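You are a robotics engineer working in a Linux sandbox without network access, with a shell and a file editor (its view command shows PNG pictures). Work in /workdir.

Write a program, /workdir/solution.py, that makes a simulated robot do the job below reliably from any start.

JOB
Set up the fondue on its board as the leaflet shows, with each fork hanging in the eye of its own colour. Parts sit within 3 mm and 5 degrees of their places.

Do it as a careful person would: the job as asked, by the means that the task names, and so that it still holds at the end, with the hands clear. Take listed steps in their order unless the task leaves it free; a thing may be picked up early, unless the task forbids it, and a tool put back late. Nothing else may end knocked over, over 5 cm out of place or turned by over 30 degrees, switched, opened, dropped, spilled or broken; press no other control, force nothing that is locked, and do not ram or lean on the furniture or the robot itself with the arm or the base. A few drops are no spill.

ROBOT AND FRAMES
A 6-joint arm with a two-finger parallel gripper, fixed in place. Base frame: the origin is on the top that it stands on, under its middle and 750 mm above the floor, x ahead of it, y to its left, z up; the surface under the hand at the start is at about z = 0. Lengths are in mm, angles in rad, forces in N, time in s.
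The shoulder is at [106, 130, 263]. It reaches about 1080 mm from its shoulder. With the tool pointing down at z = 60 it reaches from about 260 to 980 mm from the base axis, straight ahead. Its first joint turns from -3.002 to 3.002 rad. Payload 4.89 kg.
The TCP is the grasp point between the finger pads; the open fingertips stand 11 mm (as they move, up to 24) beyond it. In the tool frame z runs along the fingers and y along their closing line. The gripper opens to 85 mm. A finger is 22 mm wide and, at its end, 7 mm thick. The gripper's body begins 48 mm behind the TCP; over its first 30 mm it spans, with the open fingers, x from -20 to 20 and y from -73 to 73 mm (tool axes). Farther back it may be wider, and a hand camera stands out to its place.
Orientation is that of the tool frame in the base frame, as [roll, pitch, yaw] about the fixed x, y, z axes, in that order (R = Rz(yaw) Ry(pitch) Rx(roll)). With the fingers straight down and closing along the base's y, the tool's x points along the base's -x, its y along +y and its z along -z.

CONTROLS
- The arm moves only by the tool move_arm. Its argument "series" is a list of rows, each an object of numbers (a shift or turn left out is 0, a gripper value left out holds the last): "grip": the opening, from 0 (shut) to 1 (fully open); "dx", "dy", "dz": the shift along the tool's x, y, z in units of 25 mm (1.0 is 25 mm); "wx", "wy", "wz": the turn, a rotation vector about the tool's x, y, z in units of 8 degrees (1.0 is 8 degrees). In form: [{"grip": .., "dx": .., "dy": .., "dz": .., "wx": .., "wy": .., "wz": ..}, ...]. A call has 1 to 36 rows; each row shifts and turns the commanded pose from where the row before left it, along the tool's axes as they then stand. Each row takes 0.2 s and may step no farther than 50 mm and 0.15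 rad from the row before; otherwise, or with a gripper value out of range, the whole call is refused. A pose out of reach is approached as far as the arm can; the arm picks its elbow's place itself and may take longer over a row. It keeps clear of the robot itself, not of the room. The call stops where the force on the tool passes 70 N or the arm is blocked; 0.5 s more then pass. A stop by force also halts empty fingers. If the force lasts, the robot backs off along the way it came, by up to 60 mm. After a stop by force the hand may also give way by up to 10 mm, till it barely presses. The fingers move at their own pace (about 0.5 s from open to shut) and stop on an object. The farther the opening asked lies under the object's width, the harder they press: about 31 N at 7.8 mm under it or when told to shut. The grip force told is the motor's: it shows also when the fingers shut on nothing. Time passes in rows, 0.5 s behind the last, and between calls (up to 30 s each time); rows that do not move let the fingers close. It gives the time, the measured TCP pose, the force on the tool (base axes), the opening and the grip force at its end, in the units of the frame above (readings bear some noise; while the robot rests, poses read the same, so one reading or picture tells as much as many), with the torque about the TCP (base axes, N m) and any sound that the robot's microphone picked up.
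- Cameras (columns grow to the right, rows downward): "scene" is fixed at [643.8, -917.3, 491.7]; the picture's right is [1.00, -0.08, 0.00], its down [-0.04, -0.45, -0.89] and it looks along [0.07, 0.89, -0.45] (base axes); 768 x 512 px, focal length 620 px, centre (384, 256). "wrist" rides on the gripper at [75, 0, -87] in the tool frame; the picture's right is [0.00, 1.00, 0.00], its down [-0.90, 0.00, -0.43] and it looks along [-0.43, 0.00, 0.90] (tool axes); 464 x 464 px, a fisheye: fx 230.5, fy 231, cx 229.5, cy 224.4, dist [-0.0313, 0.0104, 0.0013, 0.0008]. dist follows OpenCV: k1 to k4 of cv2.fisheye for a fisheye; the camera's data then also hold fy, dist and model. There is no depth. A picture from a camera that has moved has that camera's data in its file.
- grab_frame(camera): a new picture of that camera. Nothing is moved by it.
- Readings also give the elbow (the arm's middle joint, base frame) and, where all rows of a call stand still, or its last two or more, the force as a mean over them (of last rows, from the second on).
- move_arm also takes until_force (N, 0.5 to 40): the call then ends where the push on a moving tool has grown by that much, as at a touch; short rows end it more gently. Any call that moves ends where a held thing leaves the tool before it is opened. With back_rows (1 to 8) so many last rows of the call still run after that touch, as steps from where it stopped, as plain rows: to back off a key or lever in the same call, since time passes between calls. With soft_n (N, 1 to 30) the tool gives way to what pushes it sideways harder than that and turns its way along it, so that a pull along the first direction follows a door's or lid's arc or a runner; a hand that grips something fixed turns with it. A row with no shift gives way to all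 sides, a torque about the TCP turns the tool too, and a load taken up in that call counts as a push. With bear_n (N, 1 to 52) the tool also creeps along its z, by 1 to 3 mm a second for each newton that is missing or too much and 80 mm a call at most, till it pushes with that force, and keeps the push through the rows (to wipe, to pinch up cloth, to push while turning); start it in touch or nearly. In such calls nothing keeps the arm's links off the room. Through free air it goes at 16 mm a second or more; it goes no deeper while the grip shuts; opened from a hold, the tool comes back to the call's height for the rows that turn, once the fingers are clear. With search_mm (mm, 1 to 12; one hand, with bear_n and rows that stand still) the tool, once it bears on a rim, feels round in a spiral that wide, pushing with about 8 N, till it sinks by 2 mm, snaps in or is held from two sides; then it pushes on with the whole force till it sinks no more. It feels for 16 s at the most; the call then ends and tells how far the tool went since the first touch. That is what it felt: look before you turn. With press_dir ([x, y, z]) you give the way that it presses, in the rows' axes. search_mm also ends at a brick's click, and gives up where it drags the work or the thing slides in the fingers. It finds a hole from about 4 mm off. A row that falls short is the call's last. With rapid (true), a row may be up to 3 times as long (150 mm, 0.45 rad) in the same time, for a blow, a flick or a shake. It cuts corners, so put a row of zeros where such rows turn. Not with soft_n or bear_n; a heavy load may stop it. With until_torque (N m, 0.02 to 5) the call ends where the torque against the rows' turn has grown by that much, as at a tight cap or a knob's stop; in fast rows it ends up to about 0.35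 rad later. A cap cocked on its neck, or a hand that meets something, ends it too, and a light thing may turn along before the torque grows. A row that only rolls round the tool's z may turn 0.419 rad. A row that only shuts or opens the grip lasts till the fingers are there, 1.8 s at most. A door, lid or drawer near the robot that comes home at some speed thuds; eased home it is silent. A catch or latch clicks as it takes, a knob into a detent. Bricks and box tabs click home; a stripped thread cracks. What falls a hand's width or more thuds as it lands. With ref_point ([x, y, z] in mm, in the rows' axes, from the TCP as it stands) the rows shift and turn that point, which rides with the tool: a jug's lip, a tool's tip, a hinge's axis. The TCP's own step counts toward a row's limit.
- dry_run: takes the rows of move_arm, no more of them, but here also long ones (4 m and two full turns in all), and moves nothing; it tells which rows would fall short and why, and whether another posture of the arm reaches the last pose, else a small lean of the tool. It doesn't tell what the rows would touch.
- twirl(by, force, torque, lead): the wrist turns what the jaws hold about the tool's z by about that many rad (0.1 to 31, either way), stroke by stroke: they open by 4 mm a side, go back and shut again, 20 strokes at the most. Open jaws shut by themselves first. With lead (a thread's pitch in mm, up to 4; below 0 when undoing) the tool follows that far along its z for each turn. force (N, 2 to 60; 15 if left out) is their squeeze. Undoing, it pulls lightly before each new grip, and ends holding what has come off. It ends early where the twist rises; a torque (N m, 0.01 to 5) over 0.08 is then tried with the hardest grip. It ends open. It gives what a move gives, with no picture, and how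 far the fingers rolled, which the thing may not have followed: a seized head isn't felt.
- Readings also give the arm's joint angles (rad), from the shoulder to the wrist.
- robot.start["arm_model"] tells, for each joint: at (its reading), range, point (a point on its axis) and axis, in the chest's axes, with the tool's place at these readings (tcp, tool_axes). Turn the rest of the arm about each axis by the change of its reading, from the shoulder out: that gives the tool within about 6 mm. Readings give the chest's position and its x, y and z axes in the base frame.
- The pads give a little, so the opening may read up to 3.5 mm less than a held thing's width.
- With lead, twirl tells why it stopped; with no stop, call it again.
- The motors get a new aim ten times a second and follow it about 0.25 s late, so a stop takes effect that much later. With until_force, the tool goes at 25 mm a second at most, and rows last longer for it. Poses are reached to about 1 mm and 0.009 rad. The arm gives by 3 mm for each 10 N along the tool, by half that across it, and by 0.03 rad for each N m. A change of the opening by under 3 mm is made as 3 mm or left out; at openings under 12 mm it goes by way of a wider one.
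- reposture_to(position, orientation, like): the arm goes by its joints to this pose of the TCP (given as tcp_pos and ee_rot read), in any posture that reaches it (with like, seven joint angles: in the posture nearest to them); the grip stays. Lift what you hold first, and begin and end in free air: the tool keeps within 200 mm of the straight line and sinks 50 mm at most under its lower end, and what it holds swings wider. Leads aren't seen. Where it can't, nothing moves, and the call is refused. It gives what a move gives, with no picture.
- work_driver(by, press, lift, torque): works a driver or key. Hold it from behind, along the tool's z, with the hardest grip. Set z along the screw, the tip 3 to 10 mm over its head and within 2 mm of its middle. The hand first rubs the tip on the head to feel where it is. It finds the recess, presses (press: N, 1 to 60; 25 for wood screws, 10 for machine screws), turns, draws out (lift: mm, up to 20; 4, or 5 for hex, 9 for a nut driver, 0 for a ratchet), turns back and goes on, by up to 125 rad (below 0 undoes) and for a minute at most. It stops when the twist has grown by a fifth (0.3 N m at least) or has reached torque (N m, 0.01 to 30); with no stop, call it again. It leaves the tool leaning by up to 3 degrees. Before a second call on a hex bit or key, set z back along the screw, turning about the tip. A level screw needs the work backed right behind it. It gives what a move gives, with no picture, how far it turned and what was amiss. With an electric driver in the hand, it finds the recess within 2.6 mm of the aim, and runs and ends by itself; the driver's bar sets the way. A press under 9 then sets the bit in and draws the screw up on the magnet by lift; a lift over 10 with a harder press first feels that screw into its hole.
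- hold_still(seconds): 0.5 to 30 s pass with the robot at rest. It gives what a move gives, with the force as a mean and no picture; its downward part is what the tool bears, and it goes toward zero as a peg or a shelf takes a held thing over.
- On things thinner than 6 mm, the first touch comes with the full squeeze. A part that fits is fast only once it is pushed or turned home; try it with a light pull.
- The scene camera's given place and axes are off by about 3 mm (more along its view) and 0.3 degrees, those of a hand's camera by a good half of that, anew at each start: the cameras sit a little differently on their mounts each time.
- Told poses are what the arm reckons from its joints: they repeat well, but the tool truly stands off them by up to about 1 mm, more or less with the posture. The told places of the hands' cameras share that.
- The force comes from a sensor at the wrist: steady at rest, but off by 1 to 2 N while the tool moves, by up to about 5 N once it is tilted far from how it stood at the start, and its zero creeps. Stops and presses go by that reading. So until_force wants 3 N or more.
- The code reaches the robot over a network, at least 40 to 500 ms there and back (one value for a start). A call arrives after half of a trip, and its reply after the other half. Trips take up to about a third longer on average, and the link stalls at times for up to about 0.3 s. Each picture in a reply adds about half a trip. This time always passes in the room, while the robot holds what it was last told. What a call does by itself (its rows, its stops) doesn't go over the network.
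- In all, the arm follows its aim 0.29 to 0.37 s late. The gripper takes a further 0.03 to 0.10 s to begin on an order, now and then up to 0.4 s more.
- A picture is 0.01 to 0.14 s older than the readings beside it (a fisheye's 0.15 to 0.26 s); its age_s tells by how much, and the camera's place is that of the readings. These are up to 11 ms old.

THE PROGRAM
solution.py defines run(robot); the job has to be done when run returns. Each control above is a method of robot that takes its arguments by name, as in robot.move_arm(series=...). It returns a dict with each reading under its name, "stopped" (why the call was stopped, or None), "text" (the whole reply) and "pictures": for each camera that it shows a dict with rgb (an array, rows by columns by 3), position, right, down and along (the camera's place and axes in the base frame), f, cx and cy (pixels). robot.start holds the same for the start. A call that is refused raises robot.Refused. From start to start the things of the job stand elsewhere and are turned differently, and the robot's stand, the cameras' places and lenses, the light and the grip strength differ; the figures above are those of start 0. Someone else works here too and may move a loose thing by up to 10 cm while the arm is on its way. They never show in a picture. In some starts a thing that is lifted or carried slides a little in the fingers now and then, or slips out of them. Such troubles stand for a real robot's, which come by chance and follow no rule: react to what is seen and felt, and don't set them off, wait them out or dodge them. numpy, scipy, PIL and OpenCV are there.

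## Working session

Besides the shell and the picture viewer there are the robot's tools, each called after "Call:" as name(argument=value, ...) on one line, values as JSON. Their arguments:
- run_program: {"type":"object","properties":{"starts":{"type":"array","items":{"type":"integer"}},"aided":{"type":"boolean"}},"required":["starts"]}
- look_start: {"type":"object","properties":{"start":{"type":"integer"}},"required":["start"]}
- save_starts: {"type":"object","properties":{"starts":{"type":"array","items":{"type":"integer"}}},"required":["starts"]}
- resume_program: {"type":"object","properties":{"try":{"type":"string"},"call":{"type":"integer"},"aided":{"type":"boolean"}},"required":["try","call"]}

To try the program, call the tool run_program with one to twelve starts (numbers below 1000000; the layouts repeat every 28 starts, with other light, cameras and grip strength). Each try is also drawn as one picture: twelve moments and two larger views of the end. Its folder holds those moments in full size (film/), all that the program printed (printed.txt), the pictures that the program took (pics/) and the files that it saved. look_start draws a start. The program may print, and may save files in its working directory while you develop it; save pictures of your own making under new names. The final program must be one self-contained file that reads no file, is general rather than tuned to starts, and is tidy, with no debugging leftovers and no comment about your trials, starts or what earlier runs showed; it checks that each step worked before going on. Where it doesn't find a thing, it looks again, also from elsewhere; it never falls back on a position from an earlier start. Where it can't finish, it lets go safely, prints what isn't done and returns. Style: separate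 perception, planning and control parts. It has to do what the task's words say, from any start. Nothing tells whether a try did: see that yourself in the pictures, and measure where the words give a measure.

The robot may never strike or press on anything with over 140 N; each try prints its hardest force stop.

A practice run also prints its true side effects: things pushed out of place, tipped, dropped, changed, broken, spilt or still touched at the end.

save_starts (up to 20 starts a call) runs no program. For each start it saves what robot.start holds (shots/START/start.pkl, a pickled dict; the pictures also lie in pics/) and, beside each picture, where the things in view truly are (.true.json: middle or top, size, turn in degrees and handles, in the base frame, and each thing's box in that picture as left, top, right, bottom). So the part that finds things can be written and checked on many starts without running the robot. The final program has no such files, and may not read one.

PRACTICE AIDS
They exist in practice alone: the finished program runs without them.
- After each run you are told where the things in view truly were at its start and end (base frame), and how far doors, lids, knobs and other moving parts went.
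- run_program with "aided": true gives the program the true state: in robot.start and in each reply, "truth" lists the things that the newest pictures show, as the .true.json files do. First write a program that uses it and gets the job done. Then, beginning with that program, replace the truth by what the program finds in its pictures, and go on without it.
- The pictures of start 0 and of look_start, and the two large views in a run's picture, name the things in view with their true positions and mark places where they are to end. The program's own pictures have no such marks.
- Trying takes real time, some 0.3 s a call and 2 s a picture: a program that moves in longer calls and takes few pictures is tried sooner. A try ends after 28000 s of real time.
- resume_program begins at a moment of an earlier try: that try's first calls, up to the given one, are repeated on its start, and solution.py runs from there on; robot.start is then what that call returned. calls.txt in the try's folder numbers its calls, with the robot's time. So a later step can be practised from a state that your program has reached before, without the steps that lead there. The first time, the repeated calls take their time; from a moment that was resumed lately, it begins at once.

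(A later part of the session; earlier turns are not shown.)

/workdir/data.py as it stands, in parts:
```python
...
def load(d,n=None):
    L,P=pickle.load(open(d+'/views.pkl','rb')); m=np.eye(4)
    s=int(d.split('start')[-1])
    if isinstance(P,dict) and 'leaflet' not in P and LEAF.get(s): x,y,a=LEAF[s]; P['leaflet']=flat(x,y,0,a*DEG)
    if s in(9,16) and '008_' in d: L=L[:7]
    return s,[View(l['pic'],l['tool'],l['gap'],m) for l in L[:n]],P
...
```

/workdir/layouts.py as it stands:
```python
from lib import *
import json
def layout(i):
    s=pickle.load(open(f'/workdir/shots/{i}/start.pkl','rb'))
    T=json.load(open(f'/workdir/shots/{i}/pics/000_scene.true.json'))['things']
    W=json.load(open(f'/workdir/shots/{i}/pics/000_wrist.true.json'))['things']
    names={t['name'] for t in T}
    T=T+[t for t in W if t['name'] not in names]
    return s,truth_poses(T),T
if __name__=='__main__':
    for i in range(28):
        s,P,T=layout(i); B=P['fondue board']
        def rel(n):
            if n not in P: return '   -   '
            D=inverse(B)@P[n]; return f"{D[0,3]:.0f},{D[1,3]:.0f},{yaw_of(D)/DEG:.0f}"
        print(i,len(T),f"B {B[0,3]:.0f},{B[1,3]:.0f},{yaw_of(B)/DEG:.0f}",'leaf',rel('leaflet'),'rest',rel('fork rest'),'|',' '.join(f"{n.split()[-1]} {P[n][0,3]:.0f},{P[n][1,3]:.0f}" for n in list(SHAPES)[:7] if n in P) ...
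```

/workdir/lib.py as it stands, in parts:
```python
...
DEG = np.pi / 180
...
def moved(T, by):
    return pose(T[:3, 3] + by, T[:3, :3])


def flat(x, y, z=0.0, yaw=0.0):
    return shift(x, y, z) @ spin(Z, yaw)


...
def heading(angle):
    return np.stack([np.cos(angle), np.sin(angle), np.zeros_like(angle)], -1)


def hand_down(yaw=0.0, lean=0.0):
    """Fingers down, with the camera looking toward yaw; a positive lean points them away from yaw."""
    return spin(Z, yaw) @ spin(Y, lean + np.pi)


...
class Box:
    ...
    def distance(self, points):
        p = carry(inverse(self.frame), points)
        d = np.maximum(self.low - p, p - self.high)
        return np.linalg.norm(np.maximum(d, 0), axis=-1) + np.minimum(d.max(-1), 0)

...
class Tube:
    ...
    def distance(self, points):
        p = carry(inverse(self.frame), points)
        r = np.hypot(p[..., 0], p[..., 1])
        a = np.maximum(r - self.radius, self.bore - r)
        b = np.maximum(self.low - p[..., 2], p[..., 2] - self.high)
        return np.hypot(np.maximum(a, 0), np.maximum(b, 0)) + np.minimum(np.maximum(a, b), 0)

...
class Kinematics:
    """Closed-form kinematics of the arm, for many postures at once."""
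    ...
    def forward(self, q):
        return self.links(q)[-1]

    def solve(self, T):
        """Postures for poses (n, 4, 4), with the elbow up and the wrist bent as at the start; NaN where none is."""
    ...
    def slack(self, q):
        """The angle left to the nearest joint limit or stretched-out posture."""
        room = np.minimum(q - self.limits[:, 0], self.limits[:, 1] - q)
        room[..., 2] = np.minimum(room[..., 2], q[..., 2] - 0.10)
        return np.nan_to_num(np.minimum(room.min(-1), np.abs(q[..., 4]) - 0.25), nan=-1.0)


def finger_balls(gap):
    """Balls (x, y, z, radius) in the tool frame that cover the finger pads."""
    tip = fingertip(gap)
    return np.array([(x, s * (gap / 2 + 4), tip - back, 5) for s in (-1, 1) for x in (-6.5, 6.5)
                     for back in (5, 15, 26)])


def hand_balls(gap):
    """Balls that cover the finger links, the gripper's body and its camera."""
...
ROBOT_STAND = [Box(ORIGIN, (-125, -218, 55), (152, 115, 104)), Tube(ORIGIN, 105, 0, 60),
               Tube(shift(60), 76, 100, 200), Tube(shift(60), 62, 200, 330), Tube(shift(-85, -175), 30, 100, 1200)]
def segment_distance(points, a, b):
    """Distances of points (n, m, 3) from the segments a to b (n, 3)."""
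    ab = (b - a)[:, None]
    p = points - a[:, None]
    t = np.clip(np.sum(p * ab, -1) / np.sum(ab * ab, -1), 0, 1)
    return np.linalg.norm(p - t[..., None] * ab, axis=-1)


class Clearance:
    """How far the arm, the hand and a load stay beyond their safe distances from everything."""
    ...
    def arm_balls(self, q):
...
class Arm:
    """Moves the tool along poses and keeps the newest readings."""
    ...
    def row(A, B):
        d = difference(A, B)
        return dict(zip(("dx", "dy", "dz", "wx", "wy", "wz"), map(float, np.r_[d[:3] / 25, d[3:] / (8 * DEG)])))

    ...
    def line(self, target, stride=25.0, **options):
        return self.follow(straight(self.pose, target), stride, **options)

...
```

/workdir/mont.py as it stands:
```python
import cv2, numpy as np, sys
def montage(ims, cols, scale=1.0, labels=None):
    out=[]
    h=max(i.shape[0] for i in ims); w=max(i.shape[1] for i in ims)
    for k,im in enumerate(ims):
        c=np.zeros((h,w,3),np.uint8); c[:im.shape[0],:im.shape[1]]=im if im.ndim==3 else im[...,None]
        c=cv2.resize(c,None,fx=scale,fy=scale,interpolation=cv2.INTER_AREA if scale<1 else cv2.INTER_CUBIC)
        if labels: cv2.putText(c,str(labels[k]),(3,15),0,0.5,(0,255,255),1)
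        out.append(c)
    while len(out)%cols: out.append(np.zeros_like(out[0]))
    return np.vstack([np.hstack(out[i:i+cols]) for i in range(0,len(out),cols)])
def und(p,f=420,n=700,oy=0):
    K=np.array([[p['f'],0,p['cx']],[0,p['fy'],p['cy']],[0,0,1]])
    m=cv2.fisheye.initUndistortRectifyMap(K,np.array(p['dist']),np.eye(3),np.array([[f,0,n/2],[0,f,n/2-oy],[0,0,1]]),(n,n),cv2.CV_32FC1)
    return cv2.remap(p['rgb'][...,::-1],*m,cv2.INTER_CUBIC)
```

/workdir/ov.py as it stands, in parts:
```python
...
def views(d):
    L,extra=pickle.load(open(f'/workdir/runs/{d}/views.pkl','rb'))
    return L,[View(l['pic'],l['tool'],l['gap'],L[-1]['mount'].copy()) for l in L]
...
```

Call:
run_program(starts=[0,2,6,22,27,19], aided=true)

```text
start 0: the program ran to its end; ended at 581 s after 300 calls; force stops 0; side effects: none; picture: runs/011_start0/film.png
truly, at the start (base frame, mm): fondue board middle [653.0, 15.0, 68.0], turned 46.0 degrees; burner cup middle [1062.0, 237.0, 12.0], turned -122.0 degrees; fuel tin middle [742.0, -163.0, 20.0], turned 51.0 degrees; flame ring middle [795.0, -79.0, 8.0], turned 93.0 degrees; snuffer middle [631.0, -220.0, 16.0], turned 136.0 degrees; iron stand middle [943.0, 82.0, 43.0], turned -140.0 degrees; fondue pot middle [845.0, 237.0, 36.0], turned -35.0 degrees; pot lid middle [387.0, -140.0, 20.0], turned 23.0 degrees; fondue fork middle [550.0, -369.0, 20.0], turned -52.0 degrees; fondue fork middle [528.0, -341.0, 20.0], turned -52.0 degrees; fondue fork middle [506.0, -313.0, 20.0], turned -52.0 degrees; fondue fork middle [484.0, -284.0, 20.0], turned -52.0 degrees; fork rest middle [515.0, -328.0, 12.0], turned -142.0 degrees
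truly, at the end (base frame, mm): fondue board middle [653.0, 15.0, 68.0], turned 46.0 degrees; burner cup middle [612.0, -27.0, 30.0], turned -74.0 degrees; fuel tin middle [612.0, -28.0, 42.0], turned 64.0 degrees; flame ring middle [846.0, -65.0, 8.0], turned 94.0 degrees; snuffer middle [725.0, 17.0, 34.0], turned 128.0 degrees; iron stand middle [612.0, -28.0, 61.0], turned 166.0 degrees; fondue pot middle [631.0, -49.0, 133.0], turned 43.0 degrees; pot lid middle [612.0, -28.0, 182.0], turned 53.0 degrees; fondue fork middle [722.0, 113.0, 113.0], turned 96.0 degrees; fondue fork middle [776.0, 60.0, 113.0], turned 28.0 degrees; fondue fork middle [695.0, 140.0, 113.0], turned 115.0 degrees; fondue fork middle [749.0, 87.0, 113.0], turned 86.0 degrees; leaflet middle [510.0, 371.0, 133.0], turned 59.0 degrees
   19 flame ring  0.34/166 true-est [51.4 13.5  0. ] tool [-46.3  26.2  -0. ] tilt -0 gap 79.6
flame ring TROUBLE 20 the fingers missed it 0.0 
   39 fondue pot load 0.85/73 true-est [-0.1  0.3 -4.1] tool [0.2 0.2 4.1] tilt 1 gap 5.9
   40 fondue pot load 0.52/79 true-est [ -2.3  -1.1 -10.7] tool [ 2.4  0.8 10.7] tilt 2 gap 5.9
   41 fondue pot load 0.45/79 true-est [ -2.3  -0.7 -10.2] tool [ 2.2  1.2 10.2] tilt 1 gap 5.9
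   42 fondue pot  0.19/139 true-est [-1.7 -3.7 -9.7] tool [ 3.8 -1.3  9.7] tilt -1 gap 22.9
   56 red fork  0.63/86 true-est [-4.8  7.  -0.8] tool [ 5.5 -1.  -6.4] tilt -0 gap 22.9
   63 yellow fork  0.78/88 true-est [-4.4  0.2 -0.6] tool [ 3.   0.  -3.3] tilt -0 gap 22.9
   70 green fork  0.75/88 true-est [-2.8 -0.8 -0.6] tool [ 2.1 -0.6 -2. ] tilt -0 gap 22.9
   77 blue fork  0.72/82 true-est [ -0.4  -0.6 -11.4] tool [ 9.6 -0.5  6.2] tilt -0 gap 22.9
cup -0.2 tin 0.2 snuffer -0.1 stand -0.3 pot 8.6 lid -1.0 red 1.8 yellow 1.6 green 1.4 blue 12.5

start 2: the program ran to its end; ended at 651 s after 405 calls; force stops 0; side effects: none; picture: runs/011_start2/film.png
truly, at the start (base frame, mm): fondue board middle [469.0, -140.0, 68.0], turned 1.0 degrees; burner cup middle [1018.0, -290.0, 12.0], turned -113.0 degrees; fuel tin middle [579.0, -337.0, 20.0], turned -60.0 degrees; flame ring middle [432.0, -385.0, 8.0], turned 2.0 degrees; snuffer middle [868.0, -360.0, 16.0], turned -119.0 degrees; iron stand middle [740.0, -348.0, 43.0], turned -71.0 degrees; fondue pot middle [850.0, -136.0, 36.0], turned 102.0 degrees; pot lid middle [207.0, -82.0, 20.0], turned 13.0 degrees; fondue fork middle [140.0, -392.0, 20.0], turned -99.0 degrees; fondue fork middle [146.0, -356.0, 20.0], turned -99.0 degrees; fondue fork middle [151.0, -321.0, 20.0], turned -99.0 degrees; fondue fork middle [156.0, -285.0, 20.0], turned -99.0 degrees; leaflet middle [583.0, 123.0, 133.0], turned -4.0 degrees
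truly, at the end (base frame, mm): fondue board middle [469.0, -141.0, 68.0], turned 1.0 degrees; burner cup middle [409.0, -141.0, 30.0], turned 175.0 degrees; fuel tin middle [624.0, -411.0, 20.0], turned -61.0 degrees; flame ring middle [409.0, -141.0, 50.0], turned 18.0 degrees; snuffer middle [522.0, -190.0, 34.0], turned -69.0 degrees; iron stand middle [410.0, -141.0, 61.0], turned -119.0 degrees; fondue pot middle [410.0, -171.0, 133.0], turned 1.0 degrees; pot lid middle [207.0, -82.0, 20.0], turned 13.0 degrees; fondue fork middle [587.0, -120.0, 113.0], turned 58.0 degrees; fondue fork middle [588.0, -195.0, 113.0], turned 3.0 degrees; fondue fork middle [586.0, -81.0, 113.0], turned 57.0 degrees; fondue fork middle [732.0, -174.0, 7.0], turned -15.0 degrees; leaflet middle [583.0, 123.0, 133.0], turned -4.0 degrees
   12 fuel tin  0.23/230 true-est [ 45.5 -74.7   0. ] tool [-85.9 -16.4   0.1] tilt -0 gap 71.1
fuel tin TROUBLE 13 the fingers missed it 0.0 
snuffer TROUBLE 26 stopped in row 22: the held thing left the tool; the commanded pose is now the measured one 0.0 6, -2.793]
chest position: [0.0, 0.1, 263.0]
chest axes: [[1.0, 0.0, 0.0], [0.0, 1.0, 0.0], [0.0, 0.0, 1.0]]
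stopped in row 22: the held thing left the tool; the commanded pose is now the measured one
pot lid TROUBLE 46 no way to carry it 25.8 
   59 red fork load 0.68/44 true-est [-0.5  1.7  0.2] tool [ 1.1  0.2 -1.4] tilt -0 gap 14.1
   60 red fork load 0.75/44 true-est [-0.4  1.9  0.3] tool [ 1.1  0.5 -1.6] tilt -0 gap 14.1
   61 red fork  0.83/86 true-est [-2.   4.2  0.4] tool [ 2.9 -0.1 -3.6] tilt -0 gap 22.8
   66 yellow fork load 0.80/54 true-est [-0.2  1.7 -0.8] tool [-1.8  0.6  0. ] tilt 2 gap 4.2
   67 yellow fork load 0.75/56 true-est [ 0.   2.1 -0. ] tool [-1.9  0.5 -0.8] tilt 2 gap 4.2
   69 yellow fork  0.78/90 true-est [0.5 4.8 1.4] tool [-3.1  0.7 -3.9] tilt -0 gap 28.9
   70 yellow fork  0.74/168 true-est [0.2 4.2 1.4] tool [-2.6  0.8 -3.6] tilt -0 gap 28.9
   72 yellow fork load 0.78/52 true-est [0.8 4.4 1.2] tool [-2.9  0.3 -3.6] tilt -0 gap 4.2
   73 yellow fork load 0.77/52 true-est [1.2 4.4 1.1] tool [-3.1  0.1 -3.6] tilt -0 gap 4.2
   74 yellow fork load 0.78/52 true-est [1.2 4.7 1.1] tool [-3.3  0.  -3.7] tilt -0 gap 4.2
   75 yellow fork  0.82/90 true-est [0.6 5.2 1.5] tool [-3.4  0.8 -4.2] tilt -0 gap 18.6
yellow fork TROUBLE 76 no way to reach it 18.6 
cup -0.6 ring -8.1 stand -0.6 pot -0.7 red -1.1 red 0.5 yellow -1.3 yellow -1.5 green -0.1 green 1.3 blue -0.1 blue 1.2

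start 6: the program ran to its end; ended at 570 s after 388 calls; force stops 0; side effects: none; picture: runs/011_start6/film.png
truly, at the start (base frame, mm): fondue board middle [516.0, -116.0, 68.0], turned 11.0 degrees; burner cup middle [954.0, -262.0, 12.0], turned -150.0 degrees; fuel tin middle [478.0, -304.0, 20.0], turned 66.0 degrees; flame ring middle [347.0, -313.0, 8.0], turned -93.0 degrees; snuffer middle [658.0, -312.0, 16.0], turned -174.0 degrees; iron stand middle [802.0, -337.0, 43.0], turned 78.0 degrees; fondue pot middle [874.0, -81.0, 36.0], turned 82.0 degrees; pot lid middle [220.0, -73.0, 20.0], turned 13.0 degrees; fondue fork middle [176.0, -345.0, 20.0], turned -102.0 degrees; fondue fork middle [184.0, -309.0, 20.0], turned -102.0 degrees; fondue fork middle [191.0, -274.0, 20.0], turned -102.0 degrees; fondue fork middle [199.0, -239.0, 20.0], turned -102.0 degrees; fork rest middle [185.0, -291.0, 12.0], turned 168.0 degrees
truly, at the end (base frame, mm): fondue board middle [580.0, -96.0, 68.0], turned 16.0 degrees; burner cup middle [448.0, -125.0, 30.0], turned -172.0 degrees; fuel tin middle [447.0, -125.0, 42.0], turned 85.0 degrees; flame ring middle [446.0, -124.0, 58.0], turned -63.0 degrees; snuffer middle [564.0, -148.0, 38.0], turned -133.0 degrees; iron stand middle [459.0, -114.0, 55.0], turned 141.0 degrees; fondue pot middle [453.0, -156.0, 121.0], turned 8.0 degrees; pot lid middle [218.0, -73.0, 20.0], turned 14.0 degrees; fondue fork middle [782.0, -76.0, 7.0], turned -7.0 degrees; fondue fork middle [577.0, -69.0, 26.0], turned 45.0 degrees; fondue fork middle [638.0, 30.0, 18.0], turned -125.0 degrees; fondue fork middle [546.0, -294.0, 7.0], turned -75.0 degrees; leaflet middle [701.0, 161.0, 133.0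], turned -12.0 degrees
 tool [-28.8  58.8  28.6] tilt -0 gap 14.1
   65 red fork  0.00/79 true-est [-57.7  67.5 -81.8] tool [120.6  -0.2  -5.7] tilt 91 gap 22.9
   70 fondue board board 0.06/163 true-est [71.   7.8  0.5] tool [-63.6 -11.  -30.5] tilt -0 gap 4.1
   71 fondue board board 0.09/97 true-est [71.   7.8  0.5] tool [-63.9 -11.  -30. ] tilt -0 gap 4.1
   72 yellow fork  0.84/92 true-est [-0.4  1.2  1.9] tool [ 0.9  1.3 -1.7] tilt -0 gap 18.9
yellow fork TROUBLE 73 no way to reach it 18.9 
   75 green fork  0.68/62 true-est [2.2 0.6 0. ] tool [-1.4  1.  -1.4] tilt -0 gap 28.9
   79 fondue board board 0.11/86 true-est [71.   9.8  0.5] tool [-12.8 -69.3 -13.3] tilt -0 gap 14.1
   80 fondue board board 0.10/71 true-est [71.   9.8  0.5] tool [-13.  -69.1 -14. ] tilt -0 gap 14.1
   81 green fork  0.32/66 true-est [  0.4   0.9 -12.9] tool [-9.8 -0.   8.5] tilt 0 gap 22.9
   82 green fork  0.48/88 true-est [ -0.4   0.7 -12.9] tool [-6.9 -0.8 11. ] tilt 0 gap 28.9
   83 green fork  0.46/162 true-est [ -0.5   0.7 -12.9] tool [-6.8 -0.6 11. ] tilt 0 gap 28.5
green fork TROUBLE 84 stopped in row 5: the force on the tool changed by as much as was asked; the commanded pose now lies on the row's line, as far along as the tool got 28.9  of base, trunk or arm so far: 75 N
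stops so far: 1
stopped in row 5: the force on the tool changed by as much as was asked; the commanded pose now lies on the row's line, as far along as the tool got
   86 blue fork  0.67/60 true-est [2.1 1.  0. ] tool [-1.3  1.5 -1.3] tilt -0 gap 28.9
   89 blue fork load 0.72/21 true-est [ 1.8 -0.2 -0.5] tool [-1.6  0.2 -0.9] tilt -0 gap 14.1
   90 blue fork load 0.58/18 true-est [ 1.8  0.6 -0. ] tool [-1.3  0.2 -1.3] tilt -0 gap 14.1
   90 fondue board board 0.05/83 true-est [63.  19.8  0.5] tool [-46.2   6.1 -46.8] tilt -0 gap 14.1
   91 blue fork load 0.59/18 true-est [1.7 0.4 0.1] tool [-1.2  0.  -1.3] tilt -0 gap 14.1
   91 fondue board board 0.00/13 true-est [63.  19.8  0.5] tool [-46.2   5.5 -46.8] tilt -0 gap 14.1
   92 blue fork  0.44/66 true-est [ 1.8  1.7 -0.1] tool [-1.6  1.3 -1.4] tilt -0 gap 22.9
   97 fondue board board 0.07/239 true-est [63.  19.8  0.5] tool [-23.3  57.6  22.3] tilt -0 gap 14.1
   98 fondue board board 0.06/248 true-est [63.  19.8  0.5] tool [-23.3  57.6  22.3] tilt -0 gap 14.1
   99 blue fork  0.08/79 true-est [-49.8 -30.1 -80.4] tool [ 67.7 -56.5  45.7] tilt 90 gap 22.9
cup 0.2 tin 6.6 ring -0.4 snuffer 8.8 stand 6.3 pot 11.2 red 0.1 red -4.2 yellow -1.8 green 13.0 blue 0.1 blue -5.6

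start 22: the program ran to its end; ended at 568 s after 397 calls; force stops 0; side effects: none; picture: runs/011_start22/film.png
truly, at the start (base frame, mm): fondue board middle [644.0, -195.0, 68.0], turned -168.0 degrees; burner cup middle [1044.0, -294.0, 12.0], turned 110.0 degrees; fuel tin middle [531.0, -379.0, 20.0], turned -156.0 degrees; flame ring middle [639.0, -370.0, 8.0], turned 149.0 degrees; snuffer middle [777.0, -387.0, 16.0], turned 144.0 degrees; iron stand middle [915.0, -356.0, 43.0], turned 176.0 degrees; fondue pot middle [952.0, -155.0, 36.0], turned -89.0 degrees; pot lid middle [384.0, -137.0, 20.0], turned 7.0 degrees; fondue fork middle [284.0, -366.0, 20.0], turned -84.0 degrees; fondue fork middle [280.0, -331.0, 20.0], turned -84.0 degrees; fondue fork middle [277.0, -295.0, 20.0], turned -84.0 degrees; fondue fork middle [273.0, -259.0, 20.0], turned -84.0 degrees; fork rest middle [276.0, -313.0, 12.0], turned -174.0 degrees
truly, at the end (base frame, mm): fondue board middle [644.0, -195.0, 68.0], turned -168.0 degrees; burner cup middle [703.0, -183.0, 30.0], turned 156.0 degrees; fuel tin middle [703.0, -182.0, 42.0], turned -129.0 degrees; flame ring middle [702.0, -182.0, 58.0], turned 172.0 degrees; snuffer middle [583.0, -156.0, 34.0], turned 75.0 degrees; iron stand middle [310.0, 44.0, 43.0], turned -144.0 degrees; fondue pot middle [697.0, -150.0, 102.0], turned -171.0 degrees; pot lid middle [702.0, -180.0, 150.0], turned 24.0 degrees; fondue fork middle [532.0, -237.0, 113.0], turned 133.0 degrees; fondue fork middle [517.0, -163.0, 113.0], turned -36.0 degrees; fondue fork middle [549.0, -293.0, 27.0], turned 51.0 degrees; fondue fork middle [524.0, -200.0, 113.0], turned 168.0 degrees; fork rest middle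 [276.0, -312.0, 12.0], turned -174.0 degrees
   15 burner cup load 0.78/91 true-est [-0.1  2.1 -1.2] tool [ 0.5 -0.9  2.2] tilt 1 gap 58.0
   16 burner cup load 0.76/91 true-est [ 0.3  2.  -1.1] tool [ 0.6 -0.5  2.2] tilt -0 gap 58.0
   17 burner cup  0.69/152 true-est [ 0.4  2.6 -5. ] tool [-1.7 -0.7  5.3] tilt -0 gap 71.2
   22 fuel tin load 0.86/66 true-est [ 0.4 -0.6 -5.9] tool [-0.6 -0.3  5.9] tilt -0 gap 47.2
   23 fuel tin load 0.77/66 true-est [ 0.5 -0.7 -4.8] tool [-0.7 -0.3  4.8] tilt -0 gap 47.2
   24 fuel tin  0.49/100 true-est [ 2.1 -0.2 -5.4] tool [-1.9  0.8  5.4] tilt -0 gap 61.5
iron stand TROUBLE 43 stopped in row 6: the held thing left the tool; the commanded pose is now the measured one 0.0 1]
chest position: [-0.1, -0.0, 262.8]
chest axes: [[1.0, 0.0001, 0.0], [-0.0001, 1.0, 0.0], [0.0, 0.0, 1.0]]
stopped in row 6: the held thing left the tool; the commanded pose is now the measured one
   50 fondue pot load 0.56/92 true-est [-0.9  1.9  0. ] tool [ 2.   0.6 -0. ] tilt 1 gap 4.5
   51 fondue pot  0.04/134 true-est [  1.    2.7 -18.4] tool [ 1.2  2.5 18.4] tilt -0 gap 22.8
   58 pot lid  0.19/107 true-est [  1.    1.1 -21.3] tool [-0.3  1.5 21.3] tilt -0 gap 38.8
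   65 red fork  0.65/82 true-est [ 12.2  10.7 -11. ] tool [ 16.6   1.9 -10.2] tilt -0 gap 22.8
   69 yellow fork load 0.94/24 true-est [-1.8 -0.1  0.1] tool [1.6 0.1 0.7] tilt -0 gap 14.0
   77 yellow fork load 0.97/44 true-est [-1.7  0.3 -0.9] tool [1.2 1.6 0. ] tilt 1 gap 14.0
   79 yellow fork  0.68/81 true-est [-8.3 -8.7 -5.8] tool [12.5  1.5 -4.4] tilt -0 gap 22.5
   84 green fork load 0.57/52 true-est [-1.   1.7 -0.4] tool [0.3 2.  0.3] tilt 1 gap 13.5
   86 green fork  0.61/81 true-est [ -7.9  -2.8 -12. ] tool [14.3  2.2 -2.2] tilt -0 gap 22.8
   87 blue fork  0.94/56 true-est [-1.8 -0.3  0. ] tool [ 1.6 -0.1  0.7] tilt -0 gap 28.8
   88 blue fork  0.89/102 true-est [-1.7 -0.5  0.1] tool [ 1.6 -0.3  0.7] tilt -0 gap 28.8
   92 blue fork load 0.95/24 true-est [-1.1 -1.8  0.3] tool [1.9 0.6 0.6] tilt 0 gap 13.5
   98 blue fork load 0.26/44 true-est [-2.   1.2 -0.4] tool [ 1.6  1.3 -1. ] tilt 1 gap 14.0
   99 blue fork load 0.71/45 true-est [-2.4  0.5 -0.6] tool [ 2.1  0.8 -1.2] tilt 1 gap 14.0
   100 blue fork  0.11/88 true-est [ -15.3   33.5 -110.3] tool [86.3 34.7 69.7] tilt -0 gap 22.8
stand 0.3 cup 5.1 tin 5.4 ring 0.1 snuffer 0.3 pot -12.5 lid -10.7 red 11.9 yellow -0.3 yellow 6.8 green 12.9 blue -0.5 blue 111.2

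start 27: the program ran to its end; ended at 549 s after 304 calls; force stops 1, the hardest at 70 N; side effects: none; picture: runs/011_start27/film.png
truly, at the start (base frame, mm): fondue board middle [681.0, 42.0, 68.0], turned 40.0 degrees; burner cup middle [1083.0, 241.0, 12.0], turned -121.0 degrees; fuel tin middle [684.0, -194.0, 20.0], turned 126.0 degrees; flame ring middle [775.0, -111.0, 8.0], turned -81.0 degrees; snuffer middle [859.0, -3.0, 16.0], turned 97.0 degrees; iron stand middle [957.0, 135.0, 43.0], turned 169.0 degrees; fondue pot middle [856.0, 311.0, 36.0], turned 141.0 degrees; pot lid middle [442.0, -94.0, 20.0], turned 60.0 degrees; fondue fork middle [581.0, -309.0, 20.0], turned -45.0 degrees; fondue fork middle [555.0, -283.0, 20.0], turned -45.0 degrees; fondue fork middle [530.0, -258.0, 20.0], turned -45.0 degrees; fondue fork middle [504.0, -232.0, 20.0], turned -45.0 degrees; fork rest middle [541.0, -272.0, 12.0], turned -135.0 degrees
truly, at the end (base frame, mm): fondue board middle [681.0, 42.0, 68.0], turned 40.0 degrees; burner cup middle [1103.0, 243.0, 12.0], turned -83.0 degrees; fuel tin middle [614.0, -170.0, 20.0], turned 126.0 degrees; flame ring middle [636.0, 4.0, 26.0], turned -74.0 degrees; snuffer middle [859.0, 2.0, 16.0], turned 106.0 degrees; iron stand middle [635.0, 4.0, 61.0], turned 40.0 degrees; fondue pot middle [856.0, 311.0, 36.0], turned 141.0 degrees; pot lid middle [634.0, 5.0, 124.0], turned 85.0 degrees; fondue fork middle [759.0, 133.0, 113.0], turned 98.0 degrees; fondue fork middle [808.0, 75.0, 113.0], turned 24.0 degrees; fondue fork middle [734.0, 162.0, 113.0], turned 95.0 degrees; fondue fork middle [783.0, 104.0, 113.0], turned 81.0 degrees; leaflet middle [592.0, 362.0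, 133.0], turned 40.0 degrees
e tool; the commanded pose is now the measured one 0.0 75, -5.76]
chest position: [-0.1, 0.2, 262.8]
chest axes: [[1.0, 0.0, 0.0], [0.0, 1.0, 0.0], [0.0, 0.0, 1.0]]
stopped in row 5: the held thing left the tool; the commanded pose is now the measured one
   17 fuel tin  0.28/230 true-est [-69.9  23.5   0. ] tool [ 72.3 -14.4   0.1] tilt -0 gap 70.0
fuel tin TROUBLE 18 the fingers missed it 0.0 
   26 flame ring  0.29/83 true-est [  0.5  -1.3 -20.5] tool [-0.8 -1.1 20.5] tilt -0 gap 70.0
   30 snuffer load 0.96/15 true-est [-1.8 -0.7  0.1] tool [ 1.9 -0.1 -0.1] tilt -0 gap 17.6
snuffer TROUBLE 31 stopped in row 7: the held thing left the tool; the commanded pose is now the measured one 0.0 hest position: [-0.1, 0.2, 262.8]
chest axes: [[1.0, 0.0, 0.0], [0.0, 1.0, 0.0], [0.0, 0.0, 1.0]]
heard: thud
stopped in row 7: the held thing left the tool; the commanded pose is now the measured one
   36 iron stand load 0.21/114 true-est [  2.    0.6 -16.9] tool [-1.2  1.7 16.9] tilt 3 gap 20.0
   37 iron stand load 0.17/115 true-est [  1.4   0.9 -17.5] tool [-0.2  1.8 17.5] tilt 3 gap 20.0
iron stand TROUBLE 38 stopped in row 7: the force on the tool passed its limit at 70 N (the readings are from after the stop); the commanded pose is now the measured one 0.0 0.0, 0.0, 1.0]]
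stops so far: 1, the hardest at 70 N
stopped in row 7: the force on the tool passed its limit at 70 N (the readings are from after the stop); the commanded pose is now the measured one
   40 snuffer  0.02/65 true-est [ -1.2   2.8 -28.9] tool [ 1.7  2.5 28.9] tilt -0 gap 40.0
   41 snuffer  0.04/129 true-est [ -1.6   2.5 -28.9] tool [ 2.   2.1 28.9] tilt -0 gap 40.0
fondue pot TROUBLE 42 the fingers missed it 0.0 
   50 pot lid  0.21/70 true-est [ -0.5  -0.3 -45.1] tool [ 0.2 -0.5 45.1] tilt -0 gap 38.8
   51 red fork  0.82/74 true-est [-1.7  0.1  0. ] tool [-0.9 -1.3 -0.7] tilt -0 gap 28.8
   57 red fork  0.67/87 true-est [-2.3  2.2 -0.1] tool [ 1.8 -1.3 -2.3] tilt -0 gap 22.8
   58 yellow fork  0.94/74 true-est [-2.   0.2  0. ] tool [-1.1 -1.5 -0.7] tilt -0 gap 28.8
   59 yellow fork  0.87/132 true-est [-1.9  0.3  0. ] tool [-0.9 -1.5 -0.7] tilt -0 gap 28.8
   64 yellow fork  0.79/88 true-est [-2.5 -0.7 -0. ] tool [ 1.4 -1.  -2. ] tilt -0 gap 22.8
   65 green fork  0.89/74 true-est [-1.9 -0.1  0. ] tool [-1.2 -1.3 -0.8] tilt -0 gap 28.8
   78 blue fork  0.82/89 true-est [ 7.  -0.4  0. ] tool [-4.  -0.9  5.7] tilt -0 gap 22.8
stand -1.2 ring -11.5 lid -12.9 red 1.1 yellow 1.0 green 0.7 blue 0.9

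start 19: the program ran to its end; ended at 477 s after 304 calls; force stops 0; side effects: none; picture: runs/011_start19/film.png
truly, at the start (base frame, mm): fondue board middle [486.0, -430.0, 68.0], turned -12.0 degrees; burner cup middle [964.0, -511.0, 12.0], turned 93.0 degrees; fuel tin middle [364.0, -628.0, 20.0], turned 45.0 degrees; flame ring middle [452.0, -628.0, 8.0], turned 103.0 degrees; snuffer middle [568.0, -623.0, 16.0], turned 10.0 degrees; iron stand middle [762.0, -612.0, 43.0], turned 45.0 degrees; fondue pot middle [806.0, -421.0, 36.0], turned 87.0 degrees; pot lid middle [210.0, -339.0, 20.0], turned -19.0 degrees; fondue fork middle [149.0, -615.0, 20.0], turned -80.0 degrees; fondue fork middle [143.0, -580.0, 20.0], turned -80.0 degrees; fondue fork middle [137.0, -544.0, 20.0], turned -80.0 degrees; fondue fork middle [131.0, -509.0, 20.0], turned -80.0 degrees; fork rest middle [138.0, -563.0, 12.0], turned -170.0 degrees
truly, at the end (base frame, mm): fondue board middle [486.0, -430.0, 68.0], turned -12.0 degrees; burner cup middle [964.0, -511.0, 12.0], turned 93.0 degrees; fuel tin middle [428.0, -419.0, 38.0], turned 60.0 degrees; flame ring middle [428.0, -418.0, 54.0], turned 114.0 degrees; snuffer middle [527.0, -490.0, 34.0], turned 69.0 degrees; iron stand middle [428.0, -418.0, 61.0], turned -11.0 degrees; fondue pot middle [422.0, -448.0, 133.0], turned -12.0 degrees; pot lid middle [428.0, -419.0, 182.0], turned 8.0 degrees; fondue fork middle [152.0, -623.0, 20.0], turned -85.0 degrees; fondue fork middle [590.0, -509.0, 113.0], turned -49.0 degrees; fondue fork middle [613.0, -398.0, 113.0], turned 113.0 degrees; fondue fork middle [132.0, -511.0, 20.0], turned -80.0 degrees; leaflet middle [594.0, -137.0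, 133.0], turned -1.0 degrees
 the last pose)
   56 red fork  0.70/82 true-est [ 12.4  12.6 -10. ] tool [ 16.4  -0.8 -11.9] tilt -0 gap 23.7
would fall short: row 7, 8, 9, 10 (row 7: the arm would meet the robot's body; short by 101.0 mm and 0.262 rad; no clear posture reaches the last pose from here; it does with the tool turned by [0.175, 0.035, 0.192] rad about the base axes)
would fall short: row 7, 8, 9, 10 (row 7: the arm would meet the robot's body; short by 101.0 mm and 0.262 rad; no clear posture reaches the last pose from here; it does with the tool turned by [0.175, 0.035, 0.192] rad about the base axes)
would fall short: row 7, 8, 9, 10 (row 7: the arm would meet the robot's body; short by 78.0 mm and 0.14 rad; no clear posture reaches the last pose from here; it does with the tool turned by [0.209, 0.017, 0.157] rad about the base axes)
would fall short: row 7, 8, 9, 10 (row 7: the arm would meet the robot's body; short by 79.0 mm and 0.14 rad; no clear posture reaches the last pose from here; it does with the tool turned by [0.209, 0.017, 0.157] rad about the base axes)
would fall short: row 7, 8, 9 (row 7: the arm would meet the robot's body; short by 44.0 mm and 0.07 rad; another posture of the arm reaches the last pose)
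would fall short: row 7, 8, 9, 10 (row 7: the arm would meet the robot's body; short by 100.0 mm and 0.244 rad; no clear posture reaches the last pose from here; it does with the tool turned by [0.192, 0.017, 0.192] rad about the base axes)
would fall short: row 7, 8, 9 (row 7: the arm would meet the robot's body; short by 44.0 mm and 0.07 rad; another posture of the arm reaches the last pose)
would fall short: row 7, 8, 9, 10 (row 7: the arm would meet the robot's body; short by 99.0 mm and 0.244 rad; no clear posture reaches the last pose from here; it does with the tool turned by [0.192, 0.017, 0.192] rad about the base axes)
would fall short: row 7, 8, 9 (row 7: the arm would meet the robot's body; short by 47.0 mm and 0.087 rad; another posture of the arm reaches the last pose)
yellow fork TROUBLE 61 no way to carry it 14.1 
green fork TROUBLE 67 the arm is off its path 13.6 
blue fork TROUBLE 75 stopped in row 5: the arm was blocked; the commanded pose is now the measured one 22.7 : [[1.0, 0.0, 0.0], [0.0, 1.0, 0.0], [0.0, 0.0, 1.0]]
hardest press of base, trunk or arm so far: 76 N
stops so far: 2
stopped in row 5: the arm was blocked; the commanded pose is now the measured one
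tin -4.2 ring -4.2 snuffer -0.4 stand -0.8 pot -0.2 lid -0.5 red 10.9
```

```bash
cd /workdir && for s in 6 27 19; do echo == $s; grep -v "^chest\|^stopped in\|^would fall" runs/011_start$s/printed.txt | grep -v "fondue board board" | cut -c1-150 | head -$((s==6?12:7)); grep -c "^would" runs/011_start$s/printed.txt; grep "^would" runs/011_start$s/printed.txt | head -2| cut -c1-130; done; tail -22 runs/011_start19/calls.txt | cut -c1-160
```

```text
== 6
   15 fuel tin load 0.48/67 true-est [-0.5  0.8 -6.9] tool [0.9 0.4 6.9] tilt -0 gap 47.4
   16 fuel tin load 0.68/67 true-est [-0.3  0.8 -6.9] tool [0.7 0.5 6.9] tilt -0 gap 47.4
   17 fuel tin  0.37/115 true-est [ 0.8 -0.2 -6.6] tool [-0.8  0.3  6.6] tilt -0 gap 61.4
   18 flame ring  0.60/83 true-est [0.4 1.8 0. ] tool [1.4 1.2 0. ] tilt -0 gap 79.5
   19 flame ring  0.68/166 true-est [0.4 1.9 0. ] tool [ 1.5  1.2 -0. ] tilt -0 gap 79.5
   24 flame ring  0.35/60 true-est [-2.8  3.2  0.4] tool [ 4.1  0.9 -0.4] tilt -0 gap 70.7
   30 snuffer load 0.76/15 true-est [-2.   0.4  0.7] tool [ 2.  -0.  -0.7] tilt -0 gap 18.1
   31 snuffer  0.48/65 true-est [-3.  -1.  -3.3] tool [ 2.6 -1.7  3.3] tilt 18 gap 31.1
   32 iron stand  0.85/176 true-est [-0.1  1.7  0. ] tool [ 1.7  0.5 -0. ] tilt -0 gap 48.1
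   33 iron stand  0.86/321 true-est [-0.3  1.7  0. ] tool [ 1.7  0.3 -0. ] tilt -0 gap 48.1
   38 iron stand  0.06/171 true-est [ -0.1   1.3 -12.6] tool [ 0.6  1.2 12.6] tilt 12 gap 35.9
   42 fondue pot load 0.87/72 true-est [-0.4  1.3 -1.8] tool [-1.2  0.6  1.8] tilt -0 gap 5.9
0
== 27
burner cup TROUBLE 14 stopped in row 5: the held thing left the tool; the commanded pose is now the measured one 0.0 75, -5.76]
   17 fuel tin  0.28/230 true-est [-69.9  23.5   0. ] tool [ 72.3 -14.4   0.1] tilt -0 gap 70.0
fuel tin TROUBLE 18 the fingers missed it 0.0 
   26 flame ring  0.29/83 true-est [  0.5  -1.3 -20.5] tool [-0.8 -1.1 20.5] tilt -0 gap 70.0
   30 snuffer load 0.96/15 true-est [-1.8 -0.7  0.1] tool [ 1.9 -0.1 -0.1] tilt -0 gap 17.6
snuffer TROUBLE 31 stopped in row 7: the held thing left the tool; the commanded pose is now the measured one 0.0 hest position: [-0.1, 0.2, 262.8]
heard: thud
0
== 19
burner cup TROUBLE 6 stopped in row 7: the arm was blocked (upper arm on something outside); the commanded pose is now the measured one 80.0 .0007, 0.
hardest press of base, trunk or arm so far: 76 N
stops so far: 1
   56 red fork  0.70/82 true-est [ 12.4  12.6 -10. ] tool [ 16.4  -0.8 -11.9] tilt -0 gap 23.7
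yellow fork TROUBLE 61 no way to carry it 14.1 
green fork TROUBLE 67 the arm is off its path 13.6 
blue fork TROUBLE 75 stopped in row 5: the arm was blocked; the commanded pose is now the measured one 22.7 : [[1.0, 0.0, 0.0], [0.0, 1.0, 0.0], [0.0,
10
would fall short: row 4, 5 (row 4: the arm would meet the robot's body; short by 5.0 mm and 0.017 rad; another posture of the arm 
would fall short: row 7, 8, 9, 10 (row 7: the arm would meet the robot's body; short by 101.0 mm and 0.262 rad; no clear posture r
283 438.4 s move_arm
284 439.9 s hold_still
285 440.1 s grab_frame
286 448.7 s move_arm
287 450.4 s move_arm
288 451.7 s hold_still
289 452.0 s grab_frame
290 453.7 s move_arm
291 455.0 s hold_still
292 455.3 s grab_frame
293 456.8 s move_arm
294 458.1 s move_arm
295 459.4 s move_arm
296 466.3 s move_arm
297 468.0 s move_arm
298 469.7 s move_arm
299 471.0 s hold_still
300 471.3 s grab_frame
301 473.1 s move_arm
302 474.9 s move_arm
303 476.2 s hold_still
304 476.5 s grab_frame
```

View /workdir/runs/011_start19/film.png

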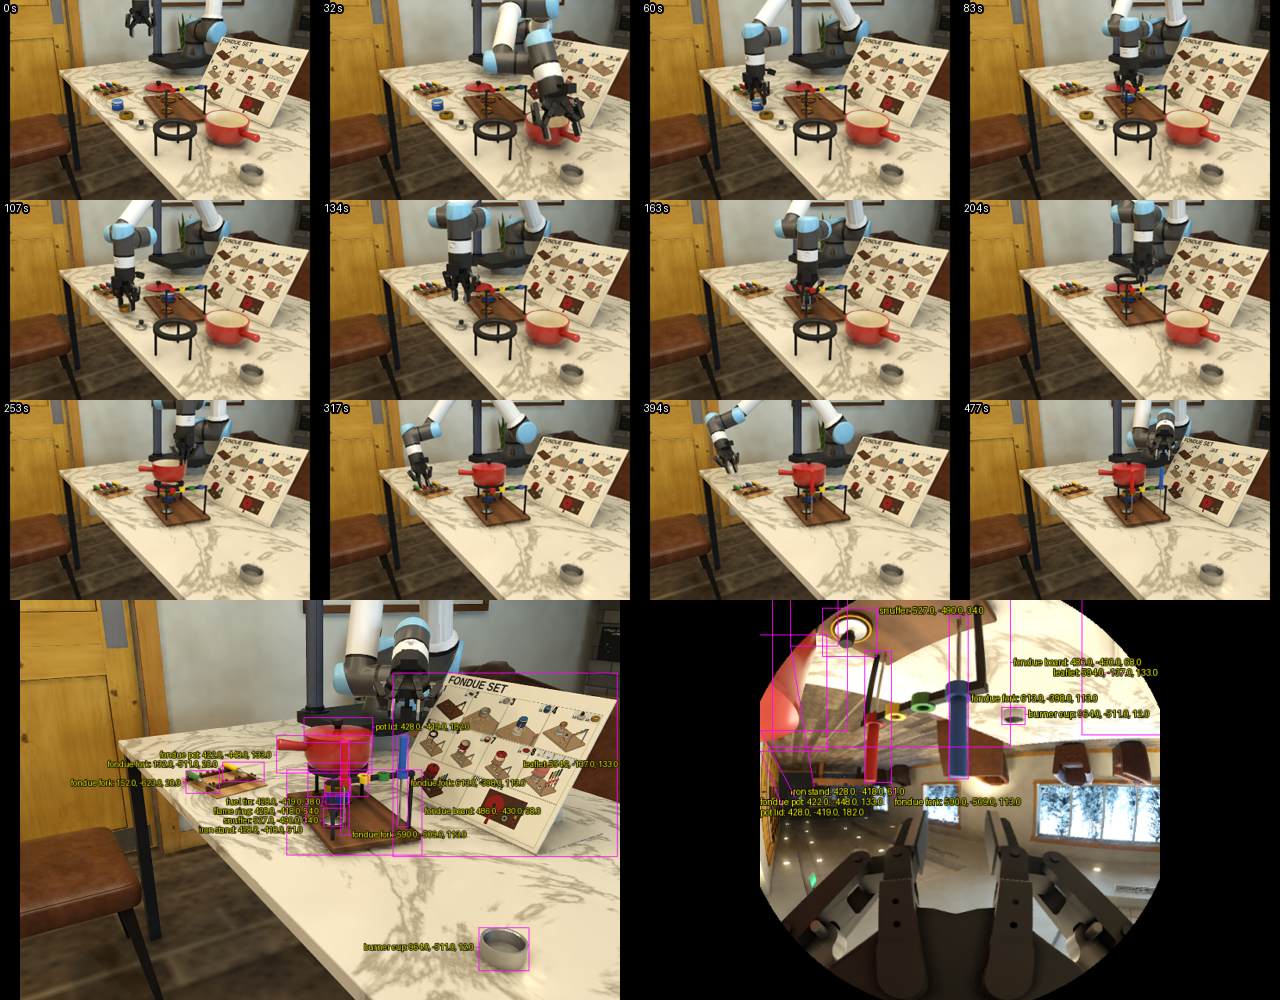

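```bash
cd /workdir && cat > e6.py <<'EOF'
def run(robot):
    import re
    arm=Arm(robot); kin=Kinematics(robot.start); rng=np.random.default_rng(1); cl=Clearance(kin,[]); out=[]
    arm.line(moved(flat(520,-150,400)@hand_down(0),0*Z))
    while len(out)<700:
        near=rng.random()<0.6
        r=rng.uniform(200,420) if near else rng.uniform(420,850); az=rng.uniform(-90,40)*DEG
        T=moved(hand_down(rng.uniform(-np.pi,np.pi),rng.uniform(-35,75)*DEG),r*heading(az)+rng.uniform(25,330)*Z)
        q=kin.solve(T)[0]
        if kin.slack(q)<0.04 or cl(q,40)[0]<-25: continue
        path=np.linspace(arm.joints,q,31); P=kin.forward(path)
        if kin.slack(path).min()<0.04: continue
        try: rep=robot.dry_run(series=[arm.row(A,B) for A,B in zip(P,P[1:])])
        except robot.Refused: continue
        out.append((path,rep.get('would fall short')))
    pickle.dump(out,open('dry.pkl','wb')); print(sum(o[1] is not None for o in out))
EOF
cat lib.py e6.py > solution.py
cat > t9.py <<'EOF'
from ov import *
for s in (0,2,6,22,27,19):
    L,_=pickle.load(open(f'runs/011_start{s}/views.pkl','rb')); last={}
    for i,l in enumerate(L):
        for t in l['truth'] or []:
            n=t['name']; c=np.array(t['centre'])
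            if 'fork' in n and 'rest' not in n: continue
            if n in last and np.linalg.norm(c-last[n][1])>12 and l['held']!=n and L[i-1]['held']!=n and not any(L[k]['held']==n for k in range(last[n][0],i)):
                print(s,n,'between pics',last[n][0],i,'by',(c-last[n][1]),'tool',L[last[n][0]]['tool'][:3,3].round(),l['tool'][:3,3].round())
            last[n]=(i,c)
EOF
python t9.py
```

```text
0 leaflet between pics 3 8 by [ 8. 44.  0.] tool [543.  27. 203.] [612. -34.  97.]
0 flame ring between pics 18 19 by [51. 14.  0.] tool [796. -79. 108.] [795. -79.  65.]
2 fuel tin between pics 11 12 by [ 45. -74.   0.] tool [ 578. -338.  132.] [ 578. -337.   88.]
27 fuel tin between pics 16 17 by [-70.  24.   0.] tool [ 685. -194.  131.] [ 683. -194.   88.]
```

Call:
run_program(starts=[19], aided=true)

```text
start 19: the program ran to its end; ended at 218 s after 701 calls; force stops 0; side effects: none; picture: runs/012_start19/film.png
truly, at the start (base frame, mm): fondue board middle [486.0, -430.0, 68.0], turned -12.0 degrees; burner cup middle [964.0, -511.0, 12.0], turned 93.0 degrees; fuel tin middle [364.0, -628.0, 20.0], turned 45.0 degrees; flame ring middle [452.0, -628.0, 8.0], turned 103.0 degrees; snuffer middle [568.0, -623.0, 16.0], turned 10.0 degrees; iron stand middle [762.0, -612.0, 43.0], turned 45.0 degrees; fondue pot middle [806.0, -421.0, 36.0], turned 87.0 degrees; pot lid middle [210.0, -339.0, 20.0], turned -19.0 degrees; fondue fork middle [149.0, -615.0, 20.0], turned -80.0 degrees; fondue fork middle [143.0, -580.0, 20.0], turned -80.0 degrees; fondue fork middle [137.0, -544.0, 20.0], turned -80.0 degrees; fondue fork middle [131.0, -509.0, 20.0], turned -80.0 degrees; fork rest middle [138.0, -563.0, 12.0], turned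 -170.0 degrees
truly, at the end (base frame, mm): fondue board middle [486.0, -430.0, 68.0], turned -12.0 degrees; burner cup middle [964.0, -511.0, 12.0], turned 93.0 degrees; fuel tin middle [364.0, -628.0, 20.0], turned 45.0 degrees; flame ring middle [452.0, -628.0, 8.0], turned 103.0 degrees; snuffer middle [568.0, -623.0, 16.0], turned 10.0 degrees; iron stand middle [762.0, -612.0, 43.0], turned 45.0 degrees; fondue pot middle [806.0, -421.0, 36.0], turned 87.0 degrees; pot lid middle [210.0, -339.0, 20.0], turned -19.0 degrees; fondue fork middle [149.0, -615.0, 20.0], turned -80.0 degrees; fondue fork middle [143.0, -580.0, 20.0], turned -80.0 degrees; fondue fork middle [137.0, -544.0, 20.0], turned -80.0 degrees; fondue fork middle [131.0, -509.0, 20.0], turned -80.0 degrees; leaflet middle [597.0, -145.0, 133.0], turned 1.0 degrees
50
```

```bash
cd /workdir && cat > t10.py <<'EOF'
from layouts import *
import re,collections
s,_,_=layout(19); kin=Kinematics(s); cl=Clearance(kin,[])
D=pickle.load(open('runs/012_start19/dry.pkl','rb'))
def comps(q):
    arm,r,(side,elbow,first,T)=cl.arm_balls(q)
    loc=np.vstack([hand_balls(85),finger_balls(85)]); rid=np.einsum("nij,mj->nmi",T[:,:3,:3],loc[:,:3])+T[:,None,:3,3]
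    base=np.broadcast_to(kin.base,side.shape); o={}
    groups={'fore':(arm[:,:10],r[:10]),'w1':(arm[:,10:15],r[10:15]),'w2':(arm[:,15:19],r[15:19]),'w3':(arm[:,19:],r[19:]),'body':(rid[:,:3],loc[:3,3]),'cam':(rid[:,3:5],loc[3:5,3]),'fing':(rid[:,5:],loc[5:,3])}
    for g,(c,rr) in groups.items():
        for k,so in zip(('plate','foot','col1','col2','pole'),ROBOT_STAND): o[g,k]=(so.distance(c)-rr).min(1)
        o[g,'sh']=(segment_distance(c,base,base+140*side)-62-rr).min(1)
        if g!='fore': o[g,'upper']=(segment_distance(c,base+138*side,elbow+138*side)-52-rr).min(1)
        if g in('body','cam','fing'): o[g,'fore']=(segment_distance(c,elbow+7*side,first+7*side)-42-rr).min(1)
        if g in('cam',): o[g,'w1']=(segment_distance(c,first-13*side,first+120*side)-42-rr).min(1)
    return o
ok=[];bad=[];why=collections.Counter()
for path,t in D:
    if t is None: ok.append(path[1:]); continue
    k=int(re.search(r'\(row (\d+): ([^;]*)',t).group(1)); w=re.search(r'\(row (\d+): ([^;]*)',t).group(2); why[w]+=1
    ok.append(path[1:k]); bad.append(path[k])
print(why)
ok=np.vstack(ok); bad=np.array(bad); A=comps(ok); B=comps(bad)
lim={k:v.min() for k,v in A.items()}
print({f'{k[0]}-{k[1]}':round(v) for k,v in lim.items() if v<45})
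for i,q in enumerate(bad):
    c=sorted((B[k][i],k) for k in B)[:2]
    print(' '.join(f'{k[0]}-{k[1]} {v:.0f}' for v,k in c),'q3,4,5',q[2:5].round(1),end=' | ' if i%2==0 else '\n')
EOF
python t10.py
```

```text
Counter({"the arm would meet the robot's body": 50})
{'fore-col2': 20, 'fore-pole': -1, 'w1-col1': 42, 'w1-col2': 19, 'w1-pole': 0, 'w1-sh': 43, 'w2-sh': 25, 'w2-upper': 22, 'w3-upper': 44, 'body-plate': 40, 'body-fore': 28, 'cam-col2': 44, 'cam-pole': 27, 'cam-sh': 12, 'cam-upper': 21, 'cam-fore': -10, 'cam-w1': -15, 'fing-plate': 0, 'fing-col1': 28, 'fing-col2': 28, 'fing-sh': 16, 'fing-upper': 34, 'fing-fore': 24}
w1-pole -8 fore-pole 15 q3,4,5 [2.6 2.4 1.5] | w2-upper 12 w2-sh 15 q3,4,5 [2.8 2.8 2. ]
fore-pole 11 body-fore 131 q3,4,5 [2. 3. 1.] | w2-sh 13 w2-upper 15 q3,4,5 [2.8 3.4 1.9]
fing-plate -8 w2-sh 26 q3,4,5 [2.8 3.4 2. ] | fore-pole 29 cam-w1 77 q3,4,5 [1.8 1.5 1.5]
fing-sh 22 fing-upper 33 q3,4,5 [2.6 1.5 1. ] | fing-sh 24 fing-upper 27 q3,4,5 [2.4 0.9 1. ]
fore-pole 54 cam-w1 79 q3,4,5 [1.5 0.8 1.4] | cam-sh -0 cam-upper 9 q3,4,5 [2.6 1.5 1.6]
w2-upper 17 w2-sh 18 q3,4,5 [2.8 3.1 1.5] | w2-upper 24 w1-col2 24 q3,4,5 [2.8 2.  1.5]
fing-fore 25 body-fore 37 q3,4,5 [1.3 2.6 2.6] | fing-sh 20 fing-upper 33 q3,4,5 [2.4 1.4 1.7]
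cam-sh 10 fing-sh 21 q3,4,5 [2.6 1.5 1.5] | fing-sh 18 fing-upper 29 q3,4,5 [2.4 1.3 1.2]
w1-pole -6 fore-pole 17 q3,4,5 [2.3 2.  1.4] | w2-upper 20 w2-sh 27 q3,4,5 [2.8 2.3 0.9]
w1-col2 74 fore-pole 75 q3,4,5 [2.6 2.5 1.8] | cam-sh 9 cam-upper 19 q3,4,5 [2.7 1.8 1.6]
fing-plate -6 fing-col1 34 q3,4,5 [2.6 1.7 1.5] | fing-sh 15 fing-upper 24 q3,4,5 [2.3 1.  1.3]
fore-pole 1 w1-pole 42 q3,4,5 [2.2 1.6 1.7] | w1-pole -7 fore-pole 17 q3,4,5 [2.5 2.4 1.6]
w1-pole -2 fore-pole 19 q3,4,5 [2.7 3.6 1.4] | fing-fore 27 body-fore 40 q3,4,5 [1.3 2.6 2.6]
fing-sh 16 fing-upper 28 q3,4,5 [2.4 1.4 1.6] | fore-pole 21 cam-w1 76 q3,4,5 [2.  2.2 1.6]
fing-sh 9 fing-upper 31 q3,4,5 [2.7 1.8 1.7] | fore-pole 14 w1-pole 33 q3,4,5 [2.3 2.4 1.5]
w1-pole 21 fore-pole 23 q3,4,5 [2.2 1.9 1.4] | w1-pole -7 fore-pole 17 q3,4,5 [2.3 1.9 1.5]
fing-sh 21 fing-upper 31 q3,4,5 [2.5 1.3 1.1] | fing-sh 23 fing-upper 33 q3,4,5 [2.5 1.4 1.2]
w1-pole -0 fore-pole 17 q3,4,5 [2.2 1.4 1.8] | w2-sh 26 w2-upper 31 q3,4,5 [2.8 4.1 1.1]
fore-pole 27 cam-w1 83 q3,4,5 [2.1 1.7 1.1] | fing-plate -10 fing-col1 17 q3,4,5 [2.7 1.9 1.5]
fing-fore 29 body-fore 34 q3,4,5 [1.9 2.5 2.7] | cam-sh 12 cam-upper 22 q3,4,5 [2.6 1.7 1.5]
fing-sh 28 fing-upper 38 q3,4,5 [2.8 1.8 1.6] | fore-col2 20 w2-sh 22 q3,4,5 [2.8 3.8 2. ]
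w2-upper 27 w1-col2 28 q3,4,5 [2.8 2.1 1.2] | fing-plate 15 cam-sh 18 q3,4,5 [2.8 2.2 1.6]
fing-sh 30 fing-upper 40 q3,4,5 [2.6 1.6 1.3] | fing-plate -6 body-plate 49 q3,4,5 [2.4 2.  1.4]
fore-pole 19 body-fore 95 q3,4,5 [2.2 2.2 1.7] | w1-col2 13 fore-col2 14 q3,4,5 [2.8 2.6 1.1]
w1-pole 14 fore-pole 20 q3,4,5 [2.1 1.8 1.6] | fing-plate 0 w2-upper 12 q3,4,5 [2.8 2.7 1.9]
```

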